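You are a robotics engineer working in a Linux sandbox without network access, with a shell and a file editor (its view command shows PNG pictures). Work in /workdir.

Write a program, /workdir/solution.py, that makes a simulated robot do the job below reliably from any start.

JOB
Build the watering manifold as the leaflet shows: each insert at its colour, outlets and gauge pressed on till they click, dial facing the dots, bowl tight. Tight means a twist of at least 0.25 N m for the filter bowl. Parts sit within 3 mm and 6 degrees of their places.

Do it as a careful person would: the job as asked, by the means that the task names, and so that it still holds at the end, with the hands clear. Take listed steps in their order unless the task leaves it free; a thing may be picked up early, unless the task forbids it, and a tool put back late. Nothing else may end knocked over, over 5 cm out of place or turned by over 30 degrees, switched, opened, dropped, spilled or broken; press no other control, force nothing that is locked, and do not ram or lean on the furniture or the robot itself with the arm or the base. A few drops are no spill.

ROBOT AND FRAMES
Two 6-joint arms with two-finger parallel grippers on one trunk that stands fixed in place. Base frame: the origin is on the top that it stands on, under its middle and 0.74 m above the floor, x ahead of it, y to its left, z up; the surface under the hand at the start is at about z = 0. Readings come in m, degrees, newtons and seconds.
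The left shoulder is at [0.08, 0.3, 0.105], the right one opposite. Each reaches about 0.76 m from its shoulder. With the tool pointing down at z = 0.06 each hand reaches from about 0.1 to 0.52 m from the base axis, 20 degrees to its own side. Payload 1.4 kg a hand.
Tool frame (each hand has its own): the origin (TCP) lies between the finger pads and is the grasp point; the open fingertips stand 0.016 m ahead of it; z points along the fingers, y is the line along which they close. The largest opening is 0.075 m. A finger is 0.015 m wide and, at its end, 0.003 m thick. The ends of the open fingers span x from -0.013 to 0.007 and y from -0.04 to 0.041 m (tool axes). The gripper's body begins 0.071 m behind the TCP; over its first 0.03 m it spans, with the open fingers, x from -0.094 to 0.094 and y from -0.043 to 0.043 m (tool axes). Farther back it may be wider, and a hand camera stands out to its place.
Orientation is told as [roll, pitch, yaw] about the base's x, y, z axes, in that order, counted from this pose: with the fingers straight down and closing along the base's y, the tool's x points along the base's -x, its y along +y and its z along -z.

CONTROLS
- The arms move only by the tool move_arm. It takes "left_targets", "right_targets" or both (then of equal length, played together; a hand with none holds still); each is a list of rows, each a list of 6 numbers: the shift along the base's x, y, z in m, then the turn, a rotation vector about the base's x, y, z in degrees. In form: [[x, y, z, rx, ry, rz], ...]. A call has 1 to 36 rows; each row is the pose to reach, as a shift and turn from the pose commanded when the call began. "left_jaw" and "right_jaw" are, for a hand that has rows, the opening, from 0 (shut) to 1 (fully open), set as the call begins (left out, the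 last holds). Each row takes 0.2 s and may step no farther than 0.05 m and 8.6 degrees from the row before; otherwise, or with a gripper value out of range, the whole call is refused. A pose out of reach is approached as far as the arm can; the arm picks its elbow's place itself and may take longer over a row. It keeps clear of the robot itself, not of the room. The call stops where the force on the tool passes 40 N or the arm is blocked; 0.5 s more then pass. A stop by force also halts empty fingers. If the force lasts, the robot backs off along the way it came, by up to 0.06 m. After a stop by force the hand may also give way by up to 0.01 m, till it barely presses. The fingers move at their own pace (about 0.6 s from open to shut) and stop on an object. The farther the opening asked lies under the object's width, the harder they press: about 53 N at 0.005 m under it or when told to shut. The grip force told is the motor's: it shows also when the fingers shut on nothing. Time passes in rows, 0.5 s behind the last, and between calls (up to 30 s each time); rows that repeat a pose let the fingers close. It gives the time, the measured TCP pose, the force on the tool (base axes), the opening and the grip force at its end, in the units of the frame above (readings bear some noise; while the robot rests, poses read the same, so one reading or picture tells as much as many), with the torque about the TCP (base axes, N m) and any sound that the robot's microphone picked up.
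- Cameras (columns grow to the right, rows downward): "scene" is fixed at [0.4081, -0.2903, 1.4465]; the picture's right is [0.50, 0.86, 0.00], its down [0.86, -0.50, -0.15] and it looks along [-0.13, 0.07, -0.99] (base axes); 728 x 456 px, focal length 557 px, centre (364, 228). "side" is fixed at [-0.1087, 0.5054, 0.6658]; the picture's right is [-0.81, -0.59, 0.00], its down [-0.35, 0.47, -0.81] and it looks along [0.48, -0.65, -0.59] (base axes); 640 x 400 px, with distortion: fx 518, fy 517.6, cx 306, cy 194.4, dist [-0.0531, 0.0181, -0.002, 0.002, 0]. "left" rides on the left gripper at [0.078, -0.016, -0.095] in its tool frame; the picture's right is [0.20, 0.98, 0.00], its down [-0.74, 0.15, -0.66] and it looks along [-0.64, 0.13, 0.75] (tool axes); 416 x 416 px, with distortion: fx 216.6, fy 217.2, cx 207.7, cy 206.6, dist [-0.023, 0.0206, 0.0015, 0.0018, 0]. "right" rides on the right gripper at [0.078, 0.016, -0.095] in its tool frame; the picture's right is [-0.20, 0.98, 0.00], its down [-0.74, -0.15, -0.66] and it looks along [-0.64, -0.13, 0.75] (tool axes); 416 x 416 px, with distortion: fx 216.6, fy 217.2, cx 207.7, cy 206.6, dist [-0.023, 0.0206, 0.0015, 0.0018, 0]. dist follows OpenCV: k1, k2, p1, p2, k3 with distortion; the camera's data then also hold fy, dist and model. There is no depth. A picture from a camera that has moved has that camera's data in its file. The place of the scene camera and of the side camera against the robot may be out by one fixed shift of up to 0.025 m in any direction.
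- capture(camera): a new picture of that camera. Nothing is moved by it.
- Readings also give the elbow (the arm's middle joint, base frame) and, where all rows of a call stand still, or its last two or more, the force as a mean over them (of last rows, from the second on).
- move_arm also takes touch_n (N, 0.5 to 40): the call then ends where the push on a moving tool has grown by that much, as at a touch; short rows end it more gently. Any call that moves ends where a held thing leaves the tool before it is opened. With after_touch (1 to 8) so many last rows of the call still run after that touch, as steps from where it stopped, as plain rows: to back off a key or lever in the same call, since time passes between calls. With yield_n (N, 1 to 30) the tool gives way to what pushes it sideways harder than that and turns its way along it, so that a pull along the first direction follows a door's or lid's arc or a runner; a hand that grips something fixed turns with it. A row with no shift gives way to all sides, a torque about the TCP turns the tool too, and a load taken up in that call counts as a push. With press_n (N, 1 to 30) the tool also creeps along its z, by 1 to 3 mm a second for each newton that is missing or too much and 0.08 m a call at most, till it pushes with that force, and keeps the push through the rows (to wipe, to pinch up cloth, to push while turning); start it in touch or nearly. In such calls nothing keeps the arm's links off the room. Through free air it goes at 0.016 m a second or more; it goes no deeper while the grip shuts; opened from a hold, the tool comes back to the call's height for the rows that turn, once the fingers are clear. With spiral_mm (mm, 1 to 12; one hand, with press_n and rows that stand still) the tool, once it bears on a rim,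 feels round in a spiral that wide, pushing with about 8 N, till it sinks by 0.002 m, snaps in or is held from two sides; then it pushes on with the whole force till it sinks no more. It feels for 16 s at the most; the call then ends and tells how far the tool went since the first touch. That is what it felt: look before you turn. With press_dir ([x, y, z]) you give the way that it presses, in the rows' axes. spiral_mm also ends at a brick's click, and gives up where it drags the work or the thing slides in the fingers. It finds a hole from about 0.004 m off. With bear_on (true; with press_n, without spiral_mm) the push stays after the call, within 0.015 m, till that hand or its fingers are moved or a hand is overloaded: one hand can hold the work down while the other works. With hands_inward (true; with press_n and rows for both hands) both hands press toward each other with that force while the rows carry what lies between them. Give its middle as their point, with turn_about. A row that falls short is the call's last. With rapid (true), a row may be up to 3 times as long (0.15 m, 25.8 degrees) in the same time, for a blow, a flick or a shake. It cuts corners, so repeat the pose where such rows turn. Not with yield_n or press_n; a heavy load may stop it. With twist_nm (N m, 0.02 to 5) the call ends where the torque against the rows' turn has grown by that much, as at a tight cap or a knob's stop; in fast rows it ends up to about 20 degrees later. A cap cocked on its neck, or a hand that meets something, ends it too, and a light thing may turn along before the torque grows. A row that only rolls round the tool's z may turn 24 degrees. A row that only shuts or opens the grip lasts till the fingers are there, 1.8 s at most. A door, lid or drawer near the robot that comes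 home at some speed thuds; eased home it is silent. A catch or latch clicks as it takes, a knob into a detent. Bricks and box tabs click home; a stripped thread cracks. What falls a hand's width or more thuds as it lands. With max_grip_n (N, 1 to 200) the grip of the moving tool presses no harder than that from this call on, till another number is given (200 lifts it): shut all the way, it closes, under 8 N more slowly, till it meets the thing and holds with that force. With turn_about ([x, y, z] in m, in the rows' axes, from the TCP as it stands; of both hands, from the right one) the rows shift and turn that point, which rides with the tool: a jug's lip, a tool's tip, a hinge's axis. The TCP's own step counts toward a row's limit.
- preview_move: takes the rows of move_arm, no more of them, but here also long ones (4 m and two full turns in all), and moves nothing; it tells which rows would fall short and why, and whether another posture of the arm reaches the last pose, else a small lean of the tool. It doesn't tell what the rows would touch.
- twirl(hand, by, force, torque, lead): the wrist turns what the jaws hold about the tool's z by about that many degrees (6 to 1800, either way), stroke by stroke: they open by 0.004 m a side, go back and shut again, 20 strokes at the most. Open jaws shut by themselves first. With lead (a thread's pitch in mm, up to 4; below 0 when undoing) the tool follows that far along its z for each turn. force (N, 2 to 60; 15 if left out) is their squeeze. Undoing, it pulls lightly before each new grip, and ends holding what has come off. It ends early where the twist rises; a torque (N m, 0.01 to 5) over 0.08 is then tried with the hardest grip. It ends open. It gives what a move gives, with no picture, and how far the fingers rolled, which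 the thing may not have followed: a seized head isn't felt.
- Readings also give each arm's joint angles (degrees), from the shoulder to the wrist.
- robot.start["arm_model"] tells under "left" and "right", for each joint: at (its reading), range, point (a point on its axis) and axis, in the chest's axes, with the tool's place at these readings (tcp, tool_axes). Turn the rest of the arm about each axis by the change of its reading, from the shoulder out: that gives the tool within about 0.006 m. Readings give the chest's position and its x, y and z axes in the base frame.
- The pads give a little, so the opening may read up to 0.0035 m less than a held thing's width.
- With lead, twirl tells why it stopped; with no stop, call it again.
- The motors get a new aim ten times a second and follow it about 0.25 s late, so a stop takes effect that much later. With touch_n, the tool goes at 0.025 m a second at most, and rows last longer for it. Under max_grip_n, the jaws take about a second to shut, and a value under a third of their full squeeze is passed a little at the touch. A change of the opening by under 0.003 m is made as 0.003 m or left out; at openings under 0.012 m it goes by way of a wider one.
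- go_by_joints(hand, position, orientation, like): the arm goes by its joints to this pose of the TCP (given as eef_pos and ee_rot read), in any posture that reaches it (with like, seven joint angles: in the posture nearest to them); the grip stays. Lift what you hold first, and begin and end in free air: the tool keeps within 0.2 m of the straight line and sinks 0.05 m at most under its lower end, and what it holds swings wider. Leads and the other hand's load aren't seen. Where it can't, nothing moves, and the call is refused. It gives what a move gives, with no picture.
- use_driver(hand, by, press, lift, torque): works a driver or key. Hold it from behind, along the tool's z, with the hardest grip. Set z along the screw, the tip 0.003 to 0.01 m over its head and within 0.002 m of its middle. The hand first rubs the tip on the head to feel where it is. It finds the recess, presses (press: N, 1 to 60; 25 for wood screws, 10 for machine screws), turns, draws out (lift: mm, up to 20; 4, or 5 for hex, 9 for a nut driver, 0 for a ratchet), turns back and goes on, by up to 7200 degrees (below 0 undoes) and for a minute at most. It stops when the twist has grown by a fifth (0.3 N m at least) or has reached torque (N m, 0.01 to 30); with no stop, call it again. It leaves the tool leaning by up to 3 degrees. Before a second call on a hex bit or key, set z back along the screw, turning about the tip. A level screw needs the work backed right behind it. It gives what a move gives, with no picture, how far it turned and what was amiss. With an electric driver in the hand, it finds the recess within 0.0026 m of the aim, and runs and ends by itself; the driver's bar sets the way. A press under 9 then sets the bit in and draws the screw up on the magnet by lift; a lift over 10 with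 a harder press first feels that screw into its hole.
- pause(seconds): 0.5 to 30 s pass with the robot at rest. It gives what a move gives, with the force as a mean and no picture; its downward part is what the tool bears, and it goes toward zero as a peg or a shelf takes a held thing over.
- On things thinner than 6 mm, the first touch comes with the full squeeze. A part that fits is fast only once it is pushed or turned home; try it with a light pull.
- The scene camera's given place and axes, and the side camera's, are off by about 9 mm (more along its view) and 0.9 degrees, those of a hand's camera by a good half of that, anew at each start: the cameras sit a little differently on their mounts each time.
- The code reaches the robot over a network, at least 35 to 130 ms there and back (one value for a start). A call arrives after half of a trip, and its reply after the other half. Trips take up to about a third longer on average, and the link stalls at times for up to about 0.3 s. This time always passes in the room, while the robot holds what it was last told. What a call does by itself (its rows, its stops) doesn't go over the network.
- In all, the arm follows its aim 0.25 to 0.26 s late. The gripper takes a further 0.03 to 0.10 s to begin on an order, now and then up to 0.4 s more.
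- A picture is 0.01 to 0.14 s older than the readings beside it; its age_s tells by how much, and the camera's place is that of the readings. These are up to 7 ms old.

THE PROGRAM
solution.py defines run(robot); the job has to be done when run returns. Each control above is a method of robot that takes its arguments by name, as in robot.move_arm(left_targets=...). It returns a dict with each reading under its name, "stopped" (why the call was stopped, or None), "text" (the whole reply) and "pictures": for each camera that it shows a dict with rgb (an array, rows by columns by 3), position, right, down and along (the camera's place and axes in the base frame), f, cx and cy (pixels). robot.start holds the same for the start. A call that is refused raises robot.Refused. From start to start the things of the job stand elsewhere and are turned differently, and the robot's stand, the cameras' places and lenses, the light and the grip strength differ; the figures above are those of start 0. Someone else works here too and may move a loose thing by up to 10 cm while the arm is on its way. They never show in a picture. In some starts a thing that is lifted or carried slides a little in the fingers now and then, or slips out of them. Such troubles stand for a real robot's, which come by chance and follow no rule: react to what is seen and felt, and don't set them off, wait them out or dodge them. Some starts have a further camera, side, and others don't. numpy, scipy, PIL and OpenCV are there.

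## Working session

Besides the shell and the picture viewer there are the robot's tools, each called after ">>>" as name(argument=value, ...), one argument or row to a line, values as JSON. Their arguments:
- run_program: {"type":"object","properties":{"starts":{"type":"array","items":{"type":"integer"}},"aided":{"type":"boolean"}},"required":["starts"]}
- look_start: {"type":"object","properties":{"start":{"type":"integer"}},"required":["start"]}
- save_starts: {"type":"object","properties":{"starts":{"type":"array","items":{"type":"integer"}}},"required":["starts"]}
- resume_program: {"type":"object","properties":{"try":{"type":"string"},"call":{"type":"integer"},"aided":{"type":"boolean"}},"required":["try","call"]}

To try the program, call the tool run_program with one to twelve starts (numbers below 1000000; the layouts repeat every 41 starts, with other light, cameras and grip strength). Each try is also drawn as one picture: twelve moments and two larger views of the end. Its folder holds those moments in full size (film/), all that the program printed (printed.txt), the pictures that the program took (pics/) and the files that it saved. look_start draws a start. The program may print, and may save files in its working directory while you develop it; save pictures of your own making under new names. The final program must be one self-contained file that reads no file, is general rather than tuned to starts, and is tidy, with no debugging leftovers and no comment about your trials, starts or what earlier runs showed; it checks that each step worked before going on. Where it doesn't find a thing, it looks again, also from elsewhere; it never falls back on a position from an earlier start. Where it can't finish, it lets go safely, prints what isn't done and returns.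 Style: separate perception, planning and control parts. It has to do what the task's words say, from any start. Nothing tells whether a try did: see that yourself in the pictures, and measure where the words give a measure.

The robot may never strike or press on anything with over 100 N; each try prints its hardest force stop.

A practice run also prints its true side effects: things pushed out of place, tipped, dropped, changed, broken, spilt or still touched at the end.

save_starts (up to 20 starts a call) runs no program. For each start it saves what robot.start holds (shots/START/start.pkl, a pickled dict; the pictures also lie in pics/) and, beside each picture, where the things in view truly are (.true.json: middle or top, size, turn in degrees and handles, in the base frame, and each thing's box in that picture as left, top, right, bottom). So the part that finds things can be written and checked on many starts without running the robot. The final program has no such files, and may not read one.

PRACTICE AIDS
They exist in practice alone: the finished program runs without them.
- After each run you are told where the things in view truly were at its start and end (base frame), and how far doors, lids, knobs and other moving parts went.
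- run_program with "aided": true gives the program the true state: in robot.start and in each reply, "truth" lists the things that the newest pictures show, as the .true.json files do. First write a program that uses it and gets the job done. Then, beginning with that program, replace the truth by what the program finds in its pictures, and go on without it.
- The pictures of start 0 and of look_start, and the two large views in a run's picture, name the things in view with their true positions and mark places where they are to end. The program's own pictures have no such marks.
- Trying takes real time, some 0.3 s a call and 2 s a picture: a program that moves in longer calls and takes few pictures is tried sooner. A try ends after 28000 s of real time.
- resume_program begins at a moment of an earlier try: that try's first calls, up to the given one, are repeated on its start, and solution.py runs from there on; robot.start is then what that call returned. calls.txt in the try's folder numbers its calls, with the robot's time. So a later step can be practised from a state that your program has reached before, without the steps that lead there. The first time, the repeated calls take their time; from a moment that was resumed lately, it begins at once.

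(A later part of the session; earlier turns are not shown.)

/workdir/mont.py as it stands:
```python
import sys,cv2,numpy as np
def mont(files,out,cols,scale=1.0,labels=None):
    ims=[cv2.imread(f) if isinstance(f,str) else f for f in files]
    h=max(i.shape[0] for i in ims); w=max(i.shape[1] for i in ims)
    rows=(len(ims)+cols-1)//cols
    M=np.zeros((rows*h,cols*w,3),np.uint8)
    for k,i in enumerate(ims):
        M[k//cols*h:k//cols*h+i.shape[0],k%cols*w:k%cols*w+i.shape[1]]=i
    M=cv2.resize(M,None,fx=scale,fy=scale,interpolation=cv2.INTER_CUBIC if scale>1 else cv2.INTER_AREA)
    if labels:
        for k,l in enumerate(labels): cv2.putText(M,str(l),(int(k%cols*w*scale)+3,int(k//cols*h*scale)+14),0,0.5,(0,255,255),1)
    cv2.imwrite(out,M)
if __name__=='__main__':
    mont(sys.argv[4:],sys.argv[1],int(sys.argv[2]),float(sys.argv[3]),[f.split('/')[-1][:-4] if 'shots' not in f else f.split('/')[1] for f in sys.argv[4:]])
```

>>> run_program(
  starts=[410,411,412,413,414,415,416,417,418,419,420,421],
)

```text
start 410: the program ran to its end; ended at 1174 s after 852 calls; force stops 0; side effects: none; picture: runs/039_start410/film.png
truly, at the start (base frame, m): blue flow insert middle [0.432, -0.365, 0.02], turned -90.0 degrees; yellow flow insert middle [0.518, -0.254, 0.014], turned 13.0 degrees; red flow insert middle [0.453, -0.489, 0.014], turned 77.0 degrees; white flow insert middle [0.432, -0.323, 0.02], turned -90.0 degrees; green flow insert middle [0.403, -0.165, 0.014], turned 73.0 degrees; filter screen middle [0.502, -0.349, 0.035], turned 130.0 degrees; seal ring middle [0.202, 0.08, 0.011], turned -89.0 degrees; barbed outlet middle [0.233, -0.508, 0.015], turned -166.0 degrees; barbed outlet middle [0.224, -0.609, 0.015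], turned 95.0 degrees; barbed outlet middle [0.359, -0.513, 0.027], turned -76.0 degrees; barbed outlet middle [0.307, -0.606, 0.015], turned -39.0 degrees; barbed outlet middle [0.566, -0.497, 0.015], turned 163.0 degrees; filter bowl middle [0.499, -0.01, 0.025], turned -72.0 degrees; pressure gauge middle [0.577, -0.207, 0.017], turned 86.0 degrees; tool case middle [0.47, 0.32, 0.058], turned 179.0 degrees; insert strip middle [0.432, -0.323, 0.009], turned -90.0 degrees
truly, at the end (base frame, m): blue flow insert middle [0.342, -0.175, 0.058], turned 11.0 degrees; yellow flow insert middle [0.342, -0.225, 0.058], turned 58.0 degrees; red flow insert middle [0.342, -0.275, 0.058], turned 107.0 degrees; white flow insert middle [0.342, -0.325, 0.058], turned -128.0 degrees; green flow insert middle [0.342, -0.375, 0.058], turned 39.0 degrees; filter screen middle [0.342, -0.055, 0.077], turned 173.0 degrees; seal ring middle [0.342, -0.055, 0.045], turned -91.0 degrees; barbed outlet middle [0.342, -0.225, 0.069], turned -120.0 degrees; barbed outlet middle [0.342, -0.325, 0.069], turned -130.0 degrees; barbed outlet middle [0.342, -0.175, 0.069], turned -22.0 degrees; barbed outlet middle [0.342, -0.275, 0.069], turned -90.0 degrees; barbed outlet middle [0.342, -0.375, 0.069], turned -107.0 degrees; filter bowl middle [0.342, -0.055, 0.087], turned -93.0 degrees; pressure gauge middle [0.342, -0.12, 0.079], turned -90.0 degrees; tool case middle [0.47, 0.32, 0.058], turned 179.0 degrees; ring rest middle [0.201, 0.08, 0.006], turned -89.0 degrees
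The manifold is built.

start 411: the program ran to its end; ended at 1245 s after 880 calls; force stops 0; side effects: none; picture: runs/039_start411/film.png
truly, at the start (base frame, m): blue flow insert middle [0.513, -0.472, 0.014], turned 49.0 degrees; yellow flow insert middle [0.496, -0.32, 0.014], turned -135.0 degrees; red flow insert middle [0.397, -0.519, 0.014], turned -115.0 degrees; white flow insert middle [0.492, -0.372, 0.014], turned 48.0 degrees; green flow insert middle [0.539, -0.399, 0.014], turned 149.0 degrees; filter screen middle [0.44, 0.058, 0.035], turned 151.0 degrees; seal ring middle [0.241, -0.057, 0.011], turned -85.0 degrees; barbed outlet middle [0.318, -0.57, 0.015], turned -53.0 degrees; barbed outlet middle [0.304, -0.639, 0.015], turned 57.0 degrees; barbed outlet middle [0.368, -0.584, 0.027], turned -93.0 degrees; barbed outlet middle [0.483, -0.651, 0.015], turned -102.0 degrees; barbed outlet middle [0.508, -0.546, 0.027], turned -123.0 degrees; filter bowl middle [0.474, 0.002, 0.025], turned 81.0 degrees; pressure gauge middle [0.491, -0.108, 0.01], turned 5.0 degrees; tool case middle [0.47, 0.22, 0.058], turned 179.0 degrees; insert strip middle [0.44, -0.44, 0.009], turned -90.0 degrees
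truly, at the end (base frame, m): blue flow insert middle [0.342, -0.275, 0.058], turned 71.0 degrees; yellow flow insert middle [0.342, -0.325, 0.058], turned -125.0 degrees; red flow insert middle [0.342, -0.375, 0.058], turned -123.0 degrees; white flow insert middle [0.342, -0.425, 0.058], turned 33.0 degrees; green flow insert middle [0.342, -0.475, 0.058], turned 139.0 degrees; filter screen middle [0.342, -0.155, 0.077], turned 137.0 degrees; seal ring middle [0.342, -0.155, 0.045], turned -117.0 degrees; barbed outlet middle [0.342, -0.425, 0.069], turned 121.0 degrees; barbed outlet middle [0.342, -0.475, 0.069], turned -165.0 degrees; barbed outlet middle [0.342, -0.275, 0.069], turned -50.0 degrees; barbed outlet middle [0.342, -0.375, 0.069], turned -150.0 degrees; barbed outlet middle [0.342, -0.325, 0.069], turned -72.0 degrees; filter bowl middle [0.342, -0.155, 0.087], turned 129.0 degrees; pressure gauge middle [0.342, -0.22, 0.079], turned -89.0 degrees; tool case middle [0.47, 0.22, 0.058], turned 179.0 degrees; insert strip middle [0.44, -0.44, 0.009], turned -90.0 degrees
The manifold is built.

start 412: the program ran to its end; ended at 1128 s after 838 calls; force stops 0; side effects: none; picture: runs/039_start412/film.png
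truly, at the start (base frame, m): blue flow insert middle [0.532, -0.516, 0.014], turned 53.0 degrees; yellow flow insert middle [0.503, -0.275, 0.014], turned 163.0 degrees; red flow insert middle [0.431, -0.588, 0.014], turned 25.0 degrees; white flow insert middle [0.393, -0.546, 0.014], turned 28.0 degrees; green flow insert middle [0.508, -0.435, 0.014], turned -160.0 degrees; filter screen middle [0.2, -0.161, 0.035], turned 29.0 degrees; seal ring middle [0.462, -0.001, 0.011], turned -99.0 degrees; barbed outlet middle [0.248, -0.516, 0.027], turned -75.0 degrees; barbed outlet middle [0.241, -0.62, 0.015], turned -56.0 degrees; barbed outlet middle [0.347, -0.539, 0.016], turned -84.0 degrees; barbed outlet middle [0.407, -0.648, 0.015], turned 45.0 degrees; barbed outlet middle [0.54, -0.576, 0.015], turned -98.0 degrees; filter bowl middle [0.435, -0.091, 0.025], turned 150.0 degrees; pressure gauge middle [0.406, -0.264, 0.01], turned 21.0 degrees; tool case middle [0.47, 0.22, 0.058], turned 179.0 degrees; insert strip middle [0.44, -0.44, 0.009], turned -90.0 degrees
truly, at the end (base frame, m): blue flow insert middle [0.342, -0.275, 0.058], turned 80.0 degrees; yellow flow insert middle [0.342, -0.325, 0.058], turned 169.0 degrees; red flow insert middle [0.342, -0.375, 0.058], turned 55.0 degrees; white flow insert middle [0.342, -0.425, 0.058], turned 34.0 degrees; green flow insert middle [0.342, -0.475, 0.058], turned -173.0 degrees; filter screen middle [0.342, -0.155, 0.077], turned 50.0 degrees; seal ring middle [0.343, -0.155, 0.045], turned 142.0 degrees; barbed outlet middle [0.342, -0.275, 0.069], turned -21.0 degrees; barbed outlet middle [0.342, -0.375, 0.069], turned -150.0 degrees; barbed outlet middle [0.342, -0.475, 0.069], turned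 -151.0 degrees; barbed outlet middle [0.342, -0.325, 0.069], turned -135.0 degrees; barbed outlet middle [0.342, -0.425, 0.069], turned -138.0 degrees; filter bowl middle [0.342, -0.155, 0.087], turned -73.0 degrees; pressure gauge middle [0.342, -0.22, 0.079], turned -90.0 degrees; tool case middle [0.47, 0.22, 0.058], turned 179.0 degrees; insert strip middle [0.44, -0.44, 0.009], turned -90.0 degrees
The manifold is built.

start 413: the program ran to its end; ended at 1390 s after 991 calls; force stops 0; side effects: none; picture: runs/039_start413/film.png
truly, at the start (base frame, m): blue flow insert middle [0.502, -0.416, 0.014], turned 60.0 degrees; yellow flow insert middle [0.503, -0.263, 0.008], turned 90.0 degrees; red flow insert middle [0.44, -0.424, 0.02], turned -90.0 degrees; white flow insert middle [0.44, -0.34, 0.02], turned -90.0 degrees; green flow insert middle [0.273, -0.189, 0.014], turned 32.0 degrees; filter screen middle [0.414, 0.201, 0.035], turned -65.0 degrees; seal ring middle [0.328, 0.134, 0.011], turned -97.0 degrees; barbed outlet middle [0.193, -0.357, 0.027], turned -62.0 degrees; barbed outlet middle [0.334, -0.519, 0.027], turned -97.0 degrees; barbed outlet middle [0.383, -0.45, 0.015], turned -90.0 degrees; barbed outlet middle [0.566, -0.529, 0.015], turned 100.0 degrees; barbed outlet middle [0.451, -0.542, 0.015], turned -76.0 degrees; filter bowl middle [0.475, 0.053, 0.025], turned -96.0 degrees; pressure gauge middle [0.441, -0.042, 0.01], turned 16.0 degrees; tool case middle [0.47, 0.32, 0.058], turned 179.0 degrees; ring rest middle [0.328, 0.134, 0.006], turned -97.0 degrees
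truly, at the end (base frame, m): blue flow insert middle [0.342, -0.175, 0.058], turned -46.0 degrees; yellow flow insert middle [0.342, -0.225, 0.058], turned -18.0 degrees; red flow insert middle [0.342, -0.275, 0.058], turned -77.0 degrees; white flow insert middle [0.342, -0.325, 0.058], turned -79.0 degrees; green flow insert middle [0.342, -0.375, 0.058], turned -76.0 degrees; filter screen middle [0.342, -0.055, 0.077], turned -92.0 degrees; seal ring middle [0.342, -0.055, 0.045], turned -21.0 degrees; barbed outlet middle [0.342, -0.225, 0.069], turned -72.0 degrees; barbed outlet middle [0.342, -0.175, 0.069], turned -21.0 degrees; barbed outlet middle [0.342, -0.325, 0.069], turned -153.0 degrees; barbed outlet middle [0.342, -0.375, 0.069], turned -130.0 degrees; barbed outlet middle [0.342, -0.275, 0.069], turned -81.0 degrees; filter bowl middle [0.342, -0.055, 0.087], turned -63.0 degrees; pressure gauge middle [0.342, -0.12, 0.079], turned -90.0 degrees; tool case middle [0.47, 0.32, 0.058], turned 179.0 degrees; ring rest middle [0.328, 0.134, 0.006], turned -97.0 degrees
The manifold is built.

start 414: the program ran to its end; ended at 1002 s after 544 calls; force stops 0; side effects: none; picture: runs/039_start414/film.png
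truly, at the start (base frame, m): blue flow insert middle [0.573, -0.303, 0.014], turned -55.0 degrees; yellow flow insert middle [0.56, -0.236, 0.014], turned 2.0 degrees; red flow insert middle [0.509, -0.416, 0.014], turned -171.0 degrees; white flow insert middle [0.41, -0.275, 0.014], turned 55.0 degrees; green flow insert middle [0.533, -0.313, 0.014], turned -36.0 degrees; filter screen middle [0.183, 0.0, 0.035], turned -53.0 degrees; seal ring middle [0.449, 0.118, 0.011], turned -86.0 degrees; barbed outlet middle [0.235, -0.485, 0.015], turned 2.0 degrees; barbed outlet middle [0.291, -0.551, 0.015], turned -54.0 degrees; barbed outlet middle [0.366, -0.442, 0.015], turned -132.0 degrees; barbed outlet middle [0.435, -0.559, 0.015], turned -18.0 degrees; barbed outlet middle [0.504, -0.491, 0.015], turned 19.0 degrees; filter bowl middle [0.555, 0.135, 0.025], turned -35.0 degrees; pressure gauge middle [0.472, -0.009, 0.01], turned -104.0 degrees; tool case middle [0.47, 0.32, 0.058], turned 179.0 degrees; ring rest middle [0.449, 0.118, 0.006], turned -86.0 degrees
truly, at the end (base frame, m): blue flow insert middle [0.342, -0.175, 0.058], turned -18.0 degrees; yellow flow insert middle [0.342, -0.225, 0.058], turned 11.0 degrees; red flow insert middle [0.342, -0.275, 0.058], turned -152.0 degrees; white flow insert middle [0.342, -0.325, 0.058], turned 50.0 degrees; green flow insert middle [0.342, -0.375, 0.058], turned -56.0 degrees; filter screen middle [0.183, 0.0, 0.035], turned -53.0 degrees; seal ring middle [0.449, 0.118, 0.011], turned -86.0 degrees; barbed outlet middle [0.342, -0.225, 0.069], turned -89.0 degrees; barbed outlet middle [0.342, -0.275, 0.069], turned -130.0 degrees; barbed outlet middle [0.342, -0.325, 0.069], turned -103.0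 degrees; barbed outlet middle [0.342, -0.175, 0.069], turned 150.0 degrees; barbed outlet middle [0.504, -0.491, 0.015], turned 19.0 degrees; filter bowl middle [0.555, 0.135, 0.025], turned -35.0 degrees; pressure gauge middle [0.472, -0.009, 0.01], turned -104.0 degrees; tool case middle [0.47, 0.32, 0.058], turned 179.0 degrees; insert strip middle [0.44, -0.34, 0.009], turned -90.0 degrees
outlet at the green dot: the hand can't get at it
outlet at the green dot: the hand can't get at it
outlet at the green dot: the hand can't get at it
outlet at the green dot: the hand can't get at it
outlet at the green dot: the hand can't get at it
outlet at the green dot: the hand can't get at it
outlet at the green dot: the hand can't get at it
outlet at the green dot: the hand can't get at it
Not done: outlet at the green dot, seal ring, filter screen, filter bowl, gauge

start 415: the program ran to its end; ended at 1261 s after 903 calls; force stops 0; side effects: none; picture: runs/039_start415/film.png
truly, at the start (base frame, m): blue flow insert middle [0.526, -0.383, 0.014], turned 115.0 degrees; yellow flow insert middle [0.453, -0.2, 0.014], turned 158.0 degrees; red flow insert middle [0.527, -0.473, 0.014], turned -47.0 degrees; white flow insert middle [0.398, -0.337, 0.014], turned 134.0 degrees; green flow insert middle [0.507, -0.329, 0.014], turned -78.0 degrees; filter screen middle [0.235, -0.18, 0.035], turned -35.0 degrees; seal ring middle [0.306, 0.087, 0.011], turned -89.0 degrees; barbed outlet middle [0.208, -0.5, 0.015], turned -61.0 degrees; barbed outlet middle [0.252, -0.613, 0.015], turned 172.0 degrees; barbed outlet middle [0.339, -0.441, 0.027], turned -60.0 degrees; barbed outlet middle [0.309, -0.508, 0.027], turned -67.0 degrees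; barbed outlet middle [0.412, -0.482, 0.027], turned -90.0 degrees; filter bowl middle [0.49, 0.116, 0.025], turned 10.0 degrees; pressure gauge middle [0.4, -0.104, 0.034], turned 79.0 degrees; tool case middle [0.47, 0.32, 0.058], turned 179.0 degrees; ring rest middle [0.306, 0.087, 0.006], turned -89.0 degrees
truly, at the end (base frame, m): blue flow insert middle [0.342, -0.175, 0.058], turned 161.0 degrees; yellow flow insert middle [0.342, -0.225, 0.058], turned 158.0 degrees; red flow insert middle [0.342, -0.275, 0.058], turned -29.0 degrees; white flow insert middle [0.342, -0.325, 0.058], turned 134.0 degrees; green flow insert middle [0.342, -0.375, 0.058], turned -166.0 degrees; filter screen middle [0.342, -0.055, 0.077], turned 10.0 degrees; seal ring middle [0.342, -0.055, 0.045], turned -163.0 degrees; barbed outlet middle [0.342, -0.325, 0.069], turned -79.0 degrees; barbed outlet middle [0.342, -0.375, 0.069], turned -131.0 degrees; barbed outlet middle [0.342, -0.225, 0.069], turned -91.0 degrees; barbed outlet middle [0.342, -0.175, 0.069], turned 11.0 degrees; barbed outlet middle [0.342, -0.275, 0.069], turned -151.0 degrees; filter bowl middle [0.342, -0.055, 0.087], turned -126.0 degrees; pressure gauge middle [0.342, -0.12, 0.079], turned -90.0 degrees; tool case middle [0.47, 0.32, 0.058], turned 179.0 degrees; insert strip middle [0.44, -0.34, 0.009], turned -90.0 degrees
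gauge: it isn't where it was seen
The manifold is built.

start 416: the program ran to its end; ended at 1444 s after 1085 calls; force stops 0; side effects: none; picture: runs/039_start416/film.png
truly, at the start (base frame, m): blue flow insert middle [0.494, -0.388, 0.014], turned -174.0 degrees; yellow flow insert middle [0.414, -0.187, 0.014], turned 156.0 degrees; red flow insert middle [0.533, -0.407, 0.014], turned -24.0 degrees; white flow insert middle [0.394, -0.33, 0.014], turned 91.0 degrees; green flow insert middle [0.545, -0.217, 0.014], turned 119.0 degrees; filter screen middle [0.402, -0.029, 0.035], turned 60.0 degrees; seal ring middle [0.233, 0.092, 0.011], turned -109.0 degrees; barbed outlet middle [0.234, -0.41, 0.015], turned 156.0 degrees; barbed outlet middle [0.169, -0.58, 0.015], turned -31.0 degrees; barbed outlet middle [0.324, -0.51, 0.027], turned -113.0 degrees; barbed outlet middle [0.421, -0.506, 0.015], turned -163.0 degrees; barbed outlet middle [0.625, -0.488, 0.015], turned 115.0 degrees; filter bowl middle [0.468, 0.148, 0.025], turned -152.0 degrees; pressure gauge middle [0.549, -0.149, 0.01], turned 174.0 degrees; tool case middle [0.47, 0.32, 0.058], turned 179.0 degrees; insert strip middle [0.44, -0.34, 0.009], turned -90.0 degrees
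truly, at the end (base frame, m): blue flow insert middle [0.342, -0.175, 0.058], turned -140.0 degrees; yellow flow insert middle [0.342, -0.225, 0.058], turned 164.0 degrees; red flow insert middle [0.342, -0.275, 0.058], turned -6.0 degrees; white flow insert middle [0.342, -0.325, 0.058], turned 98.0 degrees; green flow insert middle [0.342, -0.375, 0.058], turned 99.0 degrees; filter screen middle [0.342, -0.055, 0.077], turned 63.0 degrees; seal ring middle [0.342, -0.055, 0.045], turned -167.0 degrees; barbed outlet middle [0.342, -0.225, 0.069], turned -120.0 degrees; barbed outlet middle [0.342, -0.375, 0.069], turned 49.0 degrees; barbed outlet middle [0.342, -0.175, 0.069], turned -59.0 degrees; barbed outlet middle [0.342, -0.275, 0.069], turned -169.0 degrees; barbed outlet middle [0.342, -0.325, 0.069], turned -130.0 degrees; filter bowl middle [0.342, -0.055, 0.087], turned 146.0 degrees; pressure gauge middle [0.342, -0.12, 0.079], turned -91.0 degrees; tool case middle [0.47, 0.32, 0.058], turned 179.0 degrees; ring rest middle [0.233, 0.092, 0.006], turned -109.0 degrees
outlet at the red dot: it doesn't go in
outlet at the red dot: it doesn't go in
outlet at the red dot: it doesn't go in
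outlet at the red dot: it isn't where it was seen
The manifold is built.

start 417: the program ran to its end; ended at 1239 s after 914 calls; force stops 0; side effects: none; picture: runs/039_start417/film.png
truly, at the start (base frame, m): blue flow insert middle [0.511, -0.357, 0.008], turned 89.0 degrees; yellow flow insert middle [0.401, -0.239, 0.014], turned 31.0 degrees; red flow insert middle [0.454, -0.414, 0.02], turned -87.0 degrees; white flow insert middle [0.561, -0.363, 0.014], turned -21.0 degrees; green flow insert middle [0.453, -0.182, 0.014], turned 94.0 degrees; filter screen middle [0.161, -0.209, 0.035], turned -97.0 degrees; seal ring middle [0.239, -0.008, 0.011], turned -85.0 degrees; barbed outlet middle [0.276, -0.53, 0.015], turned 9.0 degrees; barbed outlet middle [0.317, -0.637, 0.015], turned -87.0 degrees; barbed outlet middle [0.346, -0.489, 0.027], turned -73.0 degrees; barbed outlet middle [0.425, -0.572, 0.015], turned 170.0 degrees; barbed outlet middle [0.521, -0.499, 0.015], turned -77.0 degrees; filter bowl middle [0.538, 0.094, 0.025], turned -151.0 degrees; pressure gauge middle [0.536, -0.214, 0.01], turned -70.0 degrees; tool case middle [0.47, 0.32, 0.058], turned 179.0 degrees; coiled garden hose middle [0.46, -0.72, 0.032], turned -90.0 degrees
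truly, at the end (base frame, m): blue flow insert middle [0.342, -0.175, 0.058], turned 37.0 degrees; yellow flow insert middle [0.342, -0.225, 0.058], turned 45.0 degrees; red flow insert middle [0.342, -0.275, 0.058], turned -55.0 degrees; white flow insert middle [0.342, -0.325, 0.058], turned -19.0 degrees; green flow insert middle [0.342, -0.375, 0.058], turned 131.0 degrees; filter screen middle [0.342, -0.055, 0.077], turned -47.0 degrees; seal ring middle [0.342, -0.055, 0.045], turned -110.0 degrees; barbed outlet middle [0.342, -0.225, 0.069], turned -109.0 degrees; barbed outlet middle [0.342, -0.275, 0.069], turned -90.0 degrees; barbed outlet middle [0.342, -0.175, 0.069], turned -8.0 degrees; barbed outlet middle [0.342, -0.375, 0.069], turned -131.0 degrees; barbed outlet middle [0.342, -0.325, 0.069], turned -91.0 degrees; filter bowl middle [0.342, -0.055, 0.087], turned 148.0 degrees; pressure gauge middle [0.342, -0.12, 0.079], turned -90.0 degrees; tool case middle [0.47, 0.32, 0.058], turned 179.0 degrees; insert strip middle [0.449, -0.331, 0.009], turned -87.0 degrees
The manifold is built.

start 418: the program ran to its end; ended at 1228 s after 896 calls; force stops 0; side effects: none; picture: runs/039_start418/film.png
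truly, at the start (base frame, m): blue flow insert middle [0.506, -0.457, 0.014], turned 30.0 degrees; yellow flow insert middle [0.531, -0.251, 0.014], turned 38.0 degrees; red flow insert middle [0.486, -0.554, 0.014], turned -111.0 degrees; white flow insert middle [0.437, -0.437, 0.02], turned -89.0 degrees; green flow insert middle [0.532, -0.295, 0.014], turned -48.0 degrees; filter screen middle [0.501, -0.366, 0.035], turned 119.0 degrees; seal ring middle [0.426, 0.025, 0.011], turned -91.0 degrees; barbed outlet middle [0.291, -0.555, 0.015], turned -145.0 degrees; barbed outlet middle [0.199, -0.63, 0.015], turned 6.0 degrees; barbed outlet middle [0.281, -0.634, 0.027], turned -107.0 degrees; barbed outlet middle [0.383, -0.651, 0.015], turned 146.0 degrees; barbed outlet middle [0.452, -0.61, 0.027], turned -76.0 degrees; filter bowl middle [0.425, -0.062, 0.025], turned -178.0 degrees; pressure gauge middle [0.393, -0.267, 0.034], turned 43.0 degrees; tool case middle [0.47, 0.22, 0.058], turned 179.0 degrees; ring rest middle [0.426, 0.025, 0.006], turned -91.0 degrees
truly, at the end (base frame, m): blue flow insert middle [0.342, -0.275, 0.058], turned 56.0 degrees; yellow flow insert middle [0.342, -0.325, 0.058], turned -64.0 degrees; red flow insert middle [0.342, -0.375, 0.058], turned -96.0 degrees; white flow insert middle [0.342, -0.425, 0.058], turned -105.0 degrees; green flow insert middle [0.342, -0.475, 0.058], turned -86.0 degrees; filter screen middle [0.342, -0.155, 0.077], turned 164.0 degrees; seal ring middle [0.342, -0.155, 0.045], turned 180.0 degrees; barbed outlet middle [0.342, -0.475, 0.069], turned -163.0 degrees; barbed outlet middle [0.342, -0.325, 0.069], turned -119.0 degrees; barbed outlet middle [0.342, -0.375, 0.069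], turned -129.0 degrees; barbed outlet middle [0.342, -0.425, 0.069], turned -160.0 degrees; barbed outlet middle [0.342, -0.275, 0.069], turned -30.0 degrees; filter bowl middle [0.342, -0.155, 0.087], turned -76.0 degrees; pressure gauge middle [0.342, -0.22, 0.079], turned -90.0 degrees; tool case middle [0.47, 0.22, 0.058], turned 179.0 degrees; insert strip middle [0.437, -0.438, 0.009], turned -89.0 degrees
gauge: it doesn't go in
The manifold is built.

start 419: the program ran to its end; ended at 1336 s after 960 calls; force stops 0; side effects: none; picture: runs/039_start419/film.png
truly, at the start (base frame, m): blue flow insert middle [0.444, -0.497, 0.014], turned 95.0 degrees; yellow flow insert middle [0.359, -0.339, 0.014], turned -31.0 degrees; red flow insert middle [0.436, -0.538, 0.008], turned 89.0 degrees; white flow insert middle [0.492, -0.535, 0.008], turned 85.0 degrees; green flow insert middle [0.39, -0.398, 0.02], turned -90.0 degrees; filter screen middle [0.469, -0.365, 0.035], turned 142.0 degrees; seal ring middle [0.164, -0.023, 0.011], turned -90.0 degrees; barbed outlet middle [0.127, -0.539, 0.027], turned -53.0 degrees; barbed outlet middle [0.213, -0.65, 0.015], turned -59.0 degrees; barbed outlet middle [0.302, -0.56, 0.015], turned 107.0 degrees; barbed outlet middle [0.546, -0.518, 0.015], turned -48.0 degrees; barbed outlet middle [0.376, -0.648, 0.015], turned 145.0 degrees; filter bowl middle [0.418, -0.115, 0.025], turned -166.0 degrees; pressure gauge middle [0.353, -0.207, 0.034], turned -41.0 degrees; tool case middle [0.42, 0.22, 0.058], turned 179.0 degrees; insert strip middle [0.39, -0.44, 0.009], turned -90.0 degrees
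truly, at the end (base frame, m): blue flow insert middle [0.292, -0.275, 0.058], turned 121.0 degrees; yellow flow insert middle [0.292, -0.325, 0.058], turned -19.0 degrees; red flow insert middle [0.292, -0.375, 0.058], turned 130.0 degrees; white flow insert middle [0.292, -0.425, 0.058], turned -166.0 degrees; green flow insert middle [0.292, -0.475, 0.058], turned -91.0 degrees; filter screen middle [0.292, -0.155, 0.077], turned -178.0 degrees; seal ring middle [0.292, -0.155, 0.045], turned -118.0 degrees; barbed outlet middle [0.292, -0.375, 0.069], turned -59.0 degrees; barbed outlet middle [0.292, -0.325, 0.069], turned -91.0 degrees; barbed outlet middle [0.292, -0.275, 0.069], turned 145.0 degrees; barbed outlet middle [0.292, -0.425, 0.069], turned -133.0 degrees; barbed outlet middle [0.292, -0.475, 0.069], turned -146.0 degrees; filter bowl middle [0.292, -0.155, 0.087], turned -88.0 degrees; pressure gauge middle [0.292, -0.22, 0.079], turned -89.0 degrees; tool case middle [0.42, 0.22, 0.058], turned 179.0 degrees; insert strip middle [0.39, -0.44, 0.009], turned -90.0 degrees
filter screen: it doesn't go in
The manifold is built.

start 420: the program ran to its end; ended at 1318 s after 942 calls; force stops 0; side effects: none; picture: runs/039_start420/film.png
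truly, at the start (base frame, m): blue flow insert middle [0.397, -0.4, 0.014], turned -146.0 degrees; yellow flow insert middle [0.494, -0.229, 0.014], turned -44.0 degrees; red flow insert middle [0.545, -0.334, 0.014], turned 82.0 degrees; white flow insert middle [0.404, -0.36, 0.014], turned 107.0 degrees; green flow insert middle [0.402, -0.197, 0.014], turned -9.0 degrees; filter screen middle [0.357, 0.133, 0.035], turned 78.0 degrees; seal ring middle [0.223, 0.088, 0.011], turned -93.0 degrees; barbed outlet middle [0.225, -0.479, 0.015], turned -26.0 degrees; barbed outlet middle [0.321, -0.557, 0.015], turned 124.0 degrees; barbed outlet middle [0.422, -0.5, 0.027], turned -66.0 degrees; barbed outlet middle [0.452, -0.569, 0.015], turned 99.0 degrees; barbed outlet middle [0.506, -0.498, 0.015], turned 98.0 degrees; filter bowl middle [0.528, 0.078, 0.025], turned -53.0 degrees; pressure gauge middle [0.526, -0.069, 0.01], turned 142.0 degrees; tool case middle [0.47, 0.32, 0.058], turned 179.0 degrees; ring rest middle [0.223, 0.088, 0.006], turned -93.0 degrees
truly, at the end (base frame, m): blue flow insert middle [0.342, -0.175, 0.058], turned -121.0 degrees; yellow flow insert middle [0.342, -0.225, 0.058], turned -43.0 degrees; red flow insert middle [0.342, -0.275, 0.058], turned 90.0 degrees; white flow insert middle [0.342, -0.325, 0.058], turned 115.0 degrees; green flow insert middle [0.342, -0.375, 0.058], turned -32.0 degrees; filter screen middle [0.342, -0.055, 0.077], turned 71.0 degrees; seal ring middle [0.342, -0.054, 0.045], turned -116.0 degrees; barbed outlet middle [0.342, -0.275, 0.069], turned -130.0 degrees; barbed outlet middle [0.342, -0.225, 0.069], turned -110.0 degrees; barbed outlet middle [0.342, -0.175, 0.069], turned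 -11.0 degrees; barbed outlet middle [0.342, -0.375, 0.069], turned -130.0 degrees; barbed outlet middle [0.342, -0.325, 0.069], turned -130.0 degrees; filter bowl middle [0.342, -0.055, 0.087], turned -93.0 degrees; pressure gauge middle [0.342, -0.12, 0.079], turned -89.0 degrees; tool case middle [0.47, 0.32, 0.058], turned 179.0 degrees; ring rest middle [0.222, 0.087, 0.006], turned -93.0 degrees
The manifold is built.

start 421: the program ran to its end; ended at 1184 s after 875 calls; force stops 0; side effects: none; picture: runs/039_start421/film.png
truly, at the start (base frame, m): blue flow insert middle [0.492, -0.402, 0.014], turned 98.0 degrees; yellow flow insert middle [0.463, -0.355, 0.014], turned 154.0 degrees; red flow insert middle [0.366, -0.545, 0.02], turned -94.0 degrees; white flow insert middle [0.447, -0.424, 0.014], turned 145.0 degrees; green flow insert middle [0.376, -0.42, 0.02], turned -94.0 degrees; filter screen middle [0.457, -0.238, 0.035], turned 15.0 degrees; seal ring middle [0.245, -0.001, 0.011], turned -99.0 degrees; barbed outlet middle [0.233, -0.545, 0.015], turned -163.0 degrees; barbed outlet middle [0.13, -0.639, 0.015], turned 62.0 degrees; barbed outlet middle [0.297, -0.642, 0.015], turned -50.0 degrees; barbed outlet middle [0.551, -0.587, 0.015], turned -53.0 degrees; barbed outlet middle [0.47, -0.559, 0.015], turned -19.0 degrees; filter bowl middle [0.447, -0.13, 0.025], turned 26.0 degrees; pressure gauge middle [0.351, -0.261, 0.034], turned 79.0 degrees; tool case middle [0.42, 0.22, 0.058], turned 179.0 degrees; insert strip middle [0.373, -0.461, 0.009], turned -94.0 degrees
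truly, at the end (base frame, m): blue flow insert middle [0.292, -0.275, 0.058], turned 102.0 degrees; yellow flow insert middle [0.292, -0.325, 0.058], turned 100.0 degrees; red flow insert middle [0.292, -0.375, 0.058], turned -68.0 degrees; white flow insert middle [0.292, -0.425, 0.058], turned 76.0 degrees; green flow insert middle [0.292, -0.475, 0.058], turned -30.0 degrees; filter screen middle [0.292, -0.155, 0.077], turned 36.0 degrees; seal ring middle [0.292, -0.154, 0.045], turned -120.0 degrees; barbed outlet middle [0.292, -0.475, 0.069], turned -138.0 degrees; barbed outlet middle [0.292, -0.425, 0.069], turned -140.0 degrees; barbed outlet middle [0.292, -0.325, 0.069], turned -133.0 degrees; barbed outlet middle [0.292, -0.275, 0.069], turned 136.0 degrees; barbed outlet middle [0.292, -0.375, 0.069], turned -150.0 degrees; filter bowl middle [0.292, -0.155, 0.087], turned -119.0 degrees; pressure gauge middle [0.292, -0.22, 0.079], turned -90.0 degrees; tool case middle [0.42, 0.22, 0.058], turned 179.0 degrees; insert strip middle [0.373, -0.461, 0.009], turned -94.0 degrees
The manifold is built.
```

```bash
cd /workdir
ls runs/039_start414/pics | tail -6; ./py - <<'E'
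import cv2,glob
from mont import mont
f=sorted(glob.glob('runs/039_start414/pics/*.png'))
ims=[cv2.imread(x) for x in f[-3:]]
s=cv2.imread([x for x in f if 'scene' in x][-1])
mont([cv2.resize(s,(664,416))]+ims[-2:],'v/a.png',3,1,['scene']+[x[-14:] for x in f[-2:]]) if 0 else cv2.imwrite('v/a.png',cv2.hconcat([cv2.resize(s,(664,416))]+ims[-2:]))
E
```

```text
583_right.json
583_right.png
589_right.json
589_right.png
593_right.json
593_right.png
```

View /workdir/v/a.png

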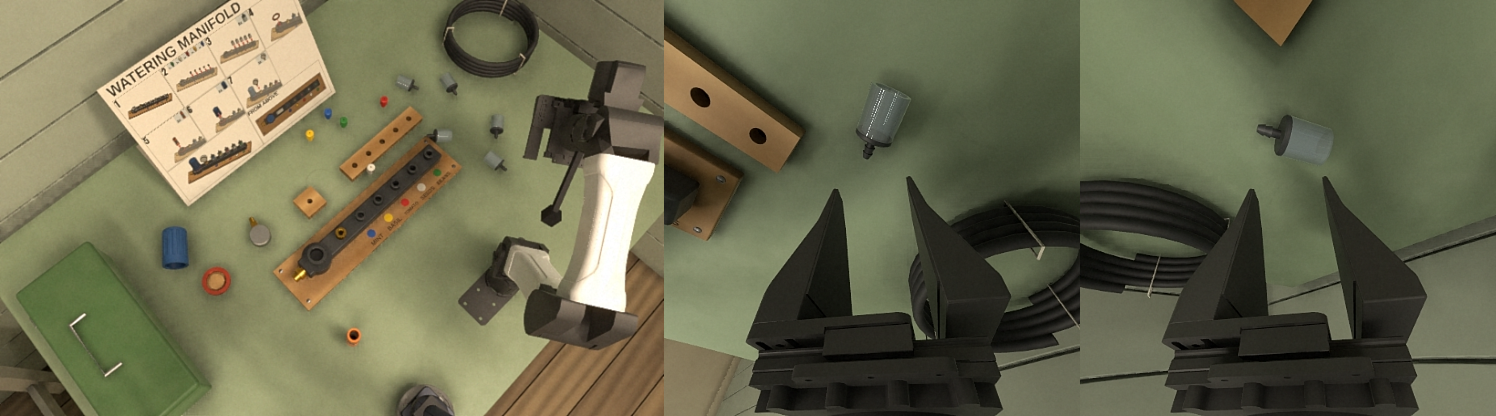

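```bash
cd /workdir && cp solution.py final_039.py && ls && wc src/*.py
```

```text
__pycache__
ba.py
ba0.pkl
ba1.pkl
ba2.pkl
ba2.py
ba3.py
boards.pkl
build.py
cal.pkl
cand.py
close.pkl
d2.py
dev.py
ed.py
final_039.py
fing.pkl
fing.py
fing2.pkl
fing2.py
gauge.pkl
kin.py
km.py
lab.pkl
lint.py
m.py
m2.py
m3.py
materials.txt
mont.py
o.sh
pics
play.py
py
runs
sb.sh
shots
sol.py
sol_t22.py
solution.py
src
src_bak28
src_bak29
src_bak31
src_bak33
src_bak34
src_bak35
src_bak39
start0
t1.py
t10.py
t11.py
t12.py
t13.py
t14.py
t15.py
t16.py
t17.py
t18.py
t19.py
t2.py
t20.py
t21.py
t22.py
t23.py
t24.py
t25.py
t26.py
t27.py
t28.py
t29.py
t3.py
t30.py
t31.py
t32.py
t33.py
t4.py
t5.py
t6.py
t7.py
t8.py
t9.py
tab.py
train.py
v
why.py
worlds.pkl
x0.py
x1.py
x2.py
x3.py
x4.py
x5.py
x6.py
x7.py
x8.py
x9.py
xa.py
xb.py
xlib.py
xr.py
   168    837   5998 src/a_geometry.py
   218   1108   9143 src/b_models.py
  1079   6852  54194 src/c_perception.py
   610   4115  30129 src/d_planning.py
   204   1061   9276 src/e_control.py
   703   3630  34351 src/f_job.py
  2982  17603 143091 total
```

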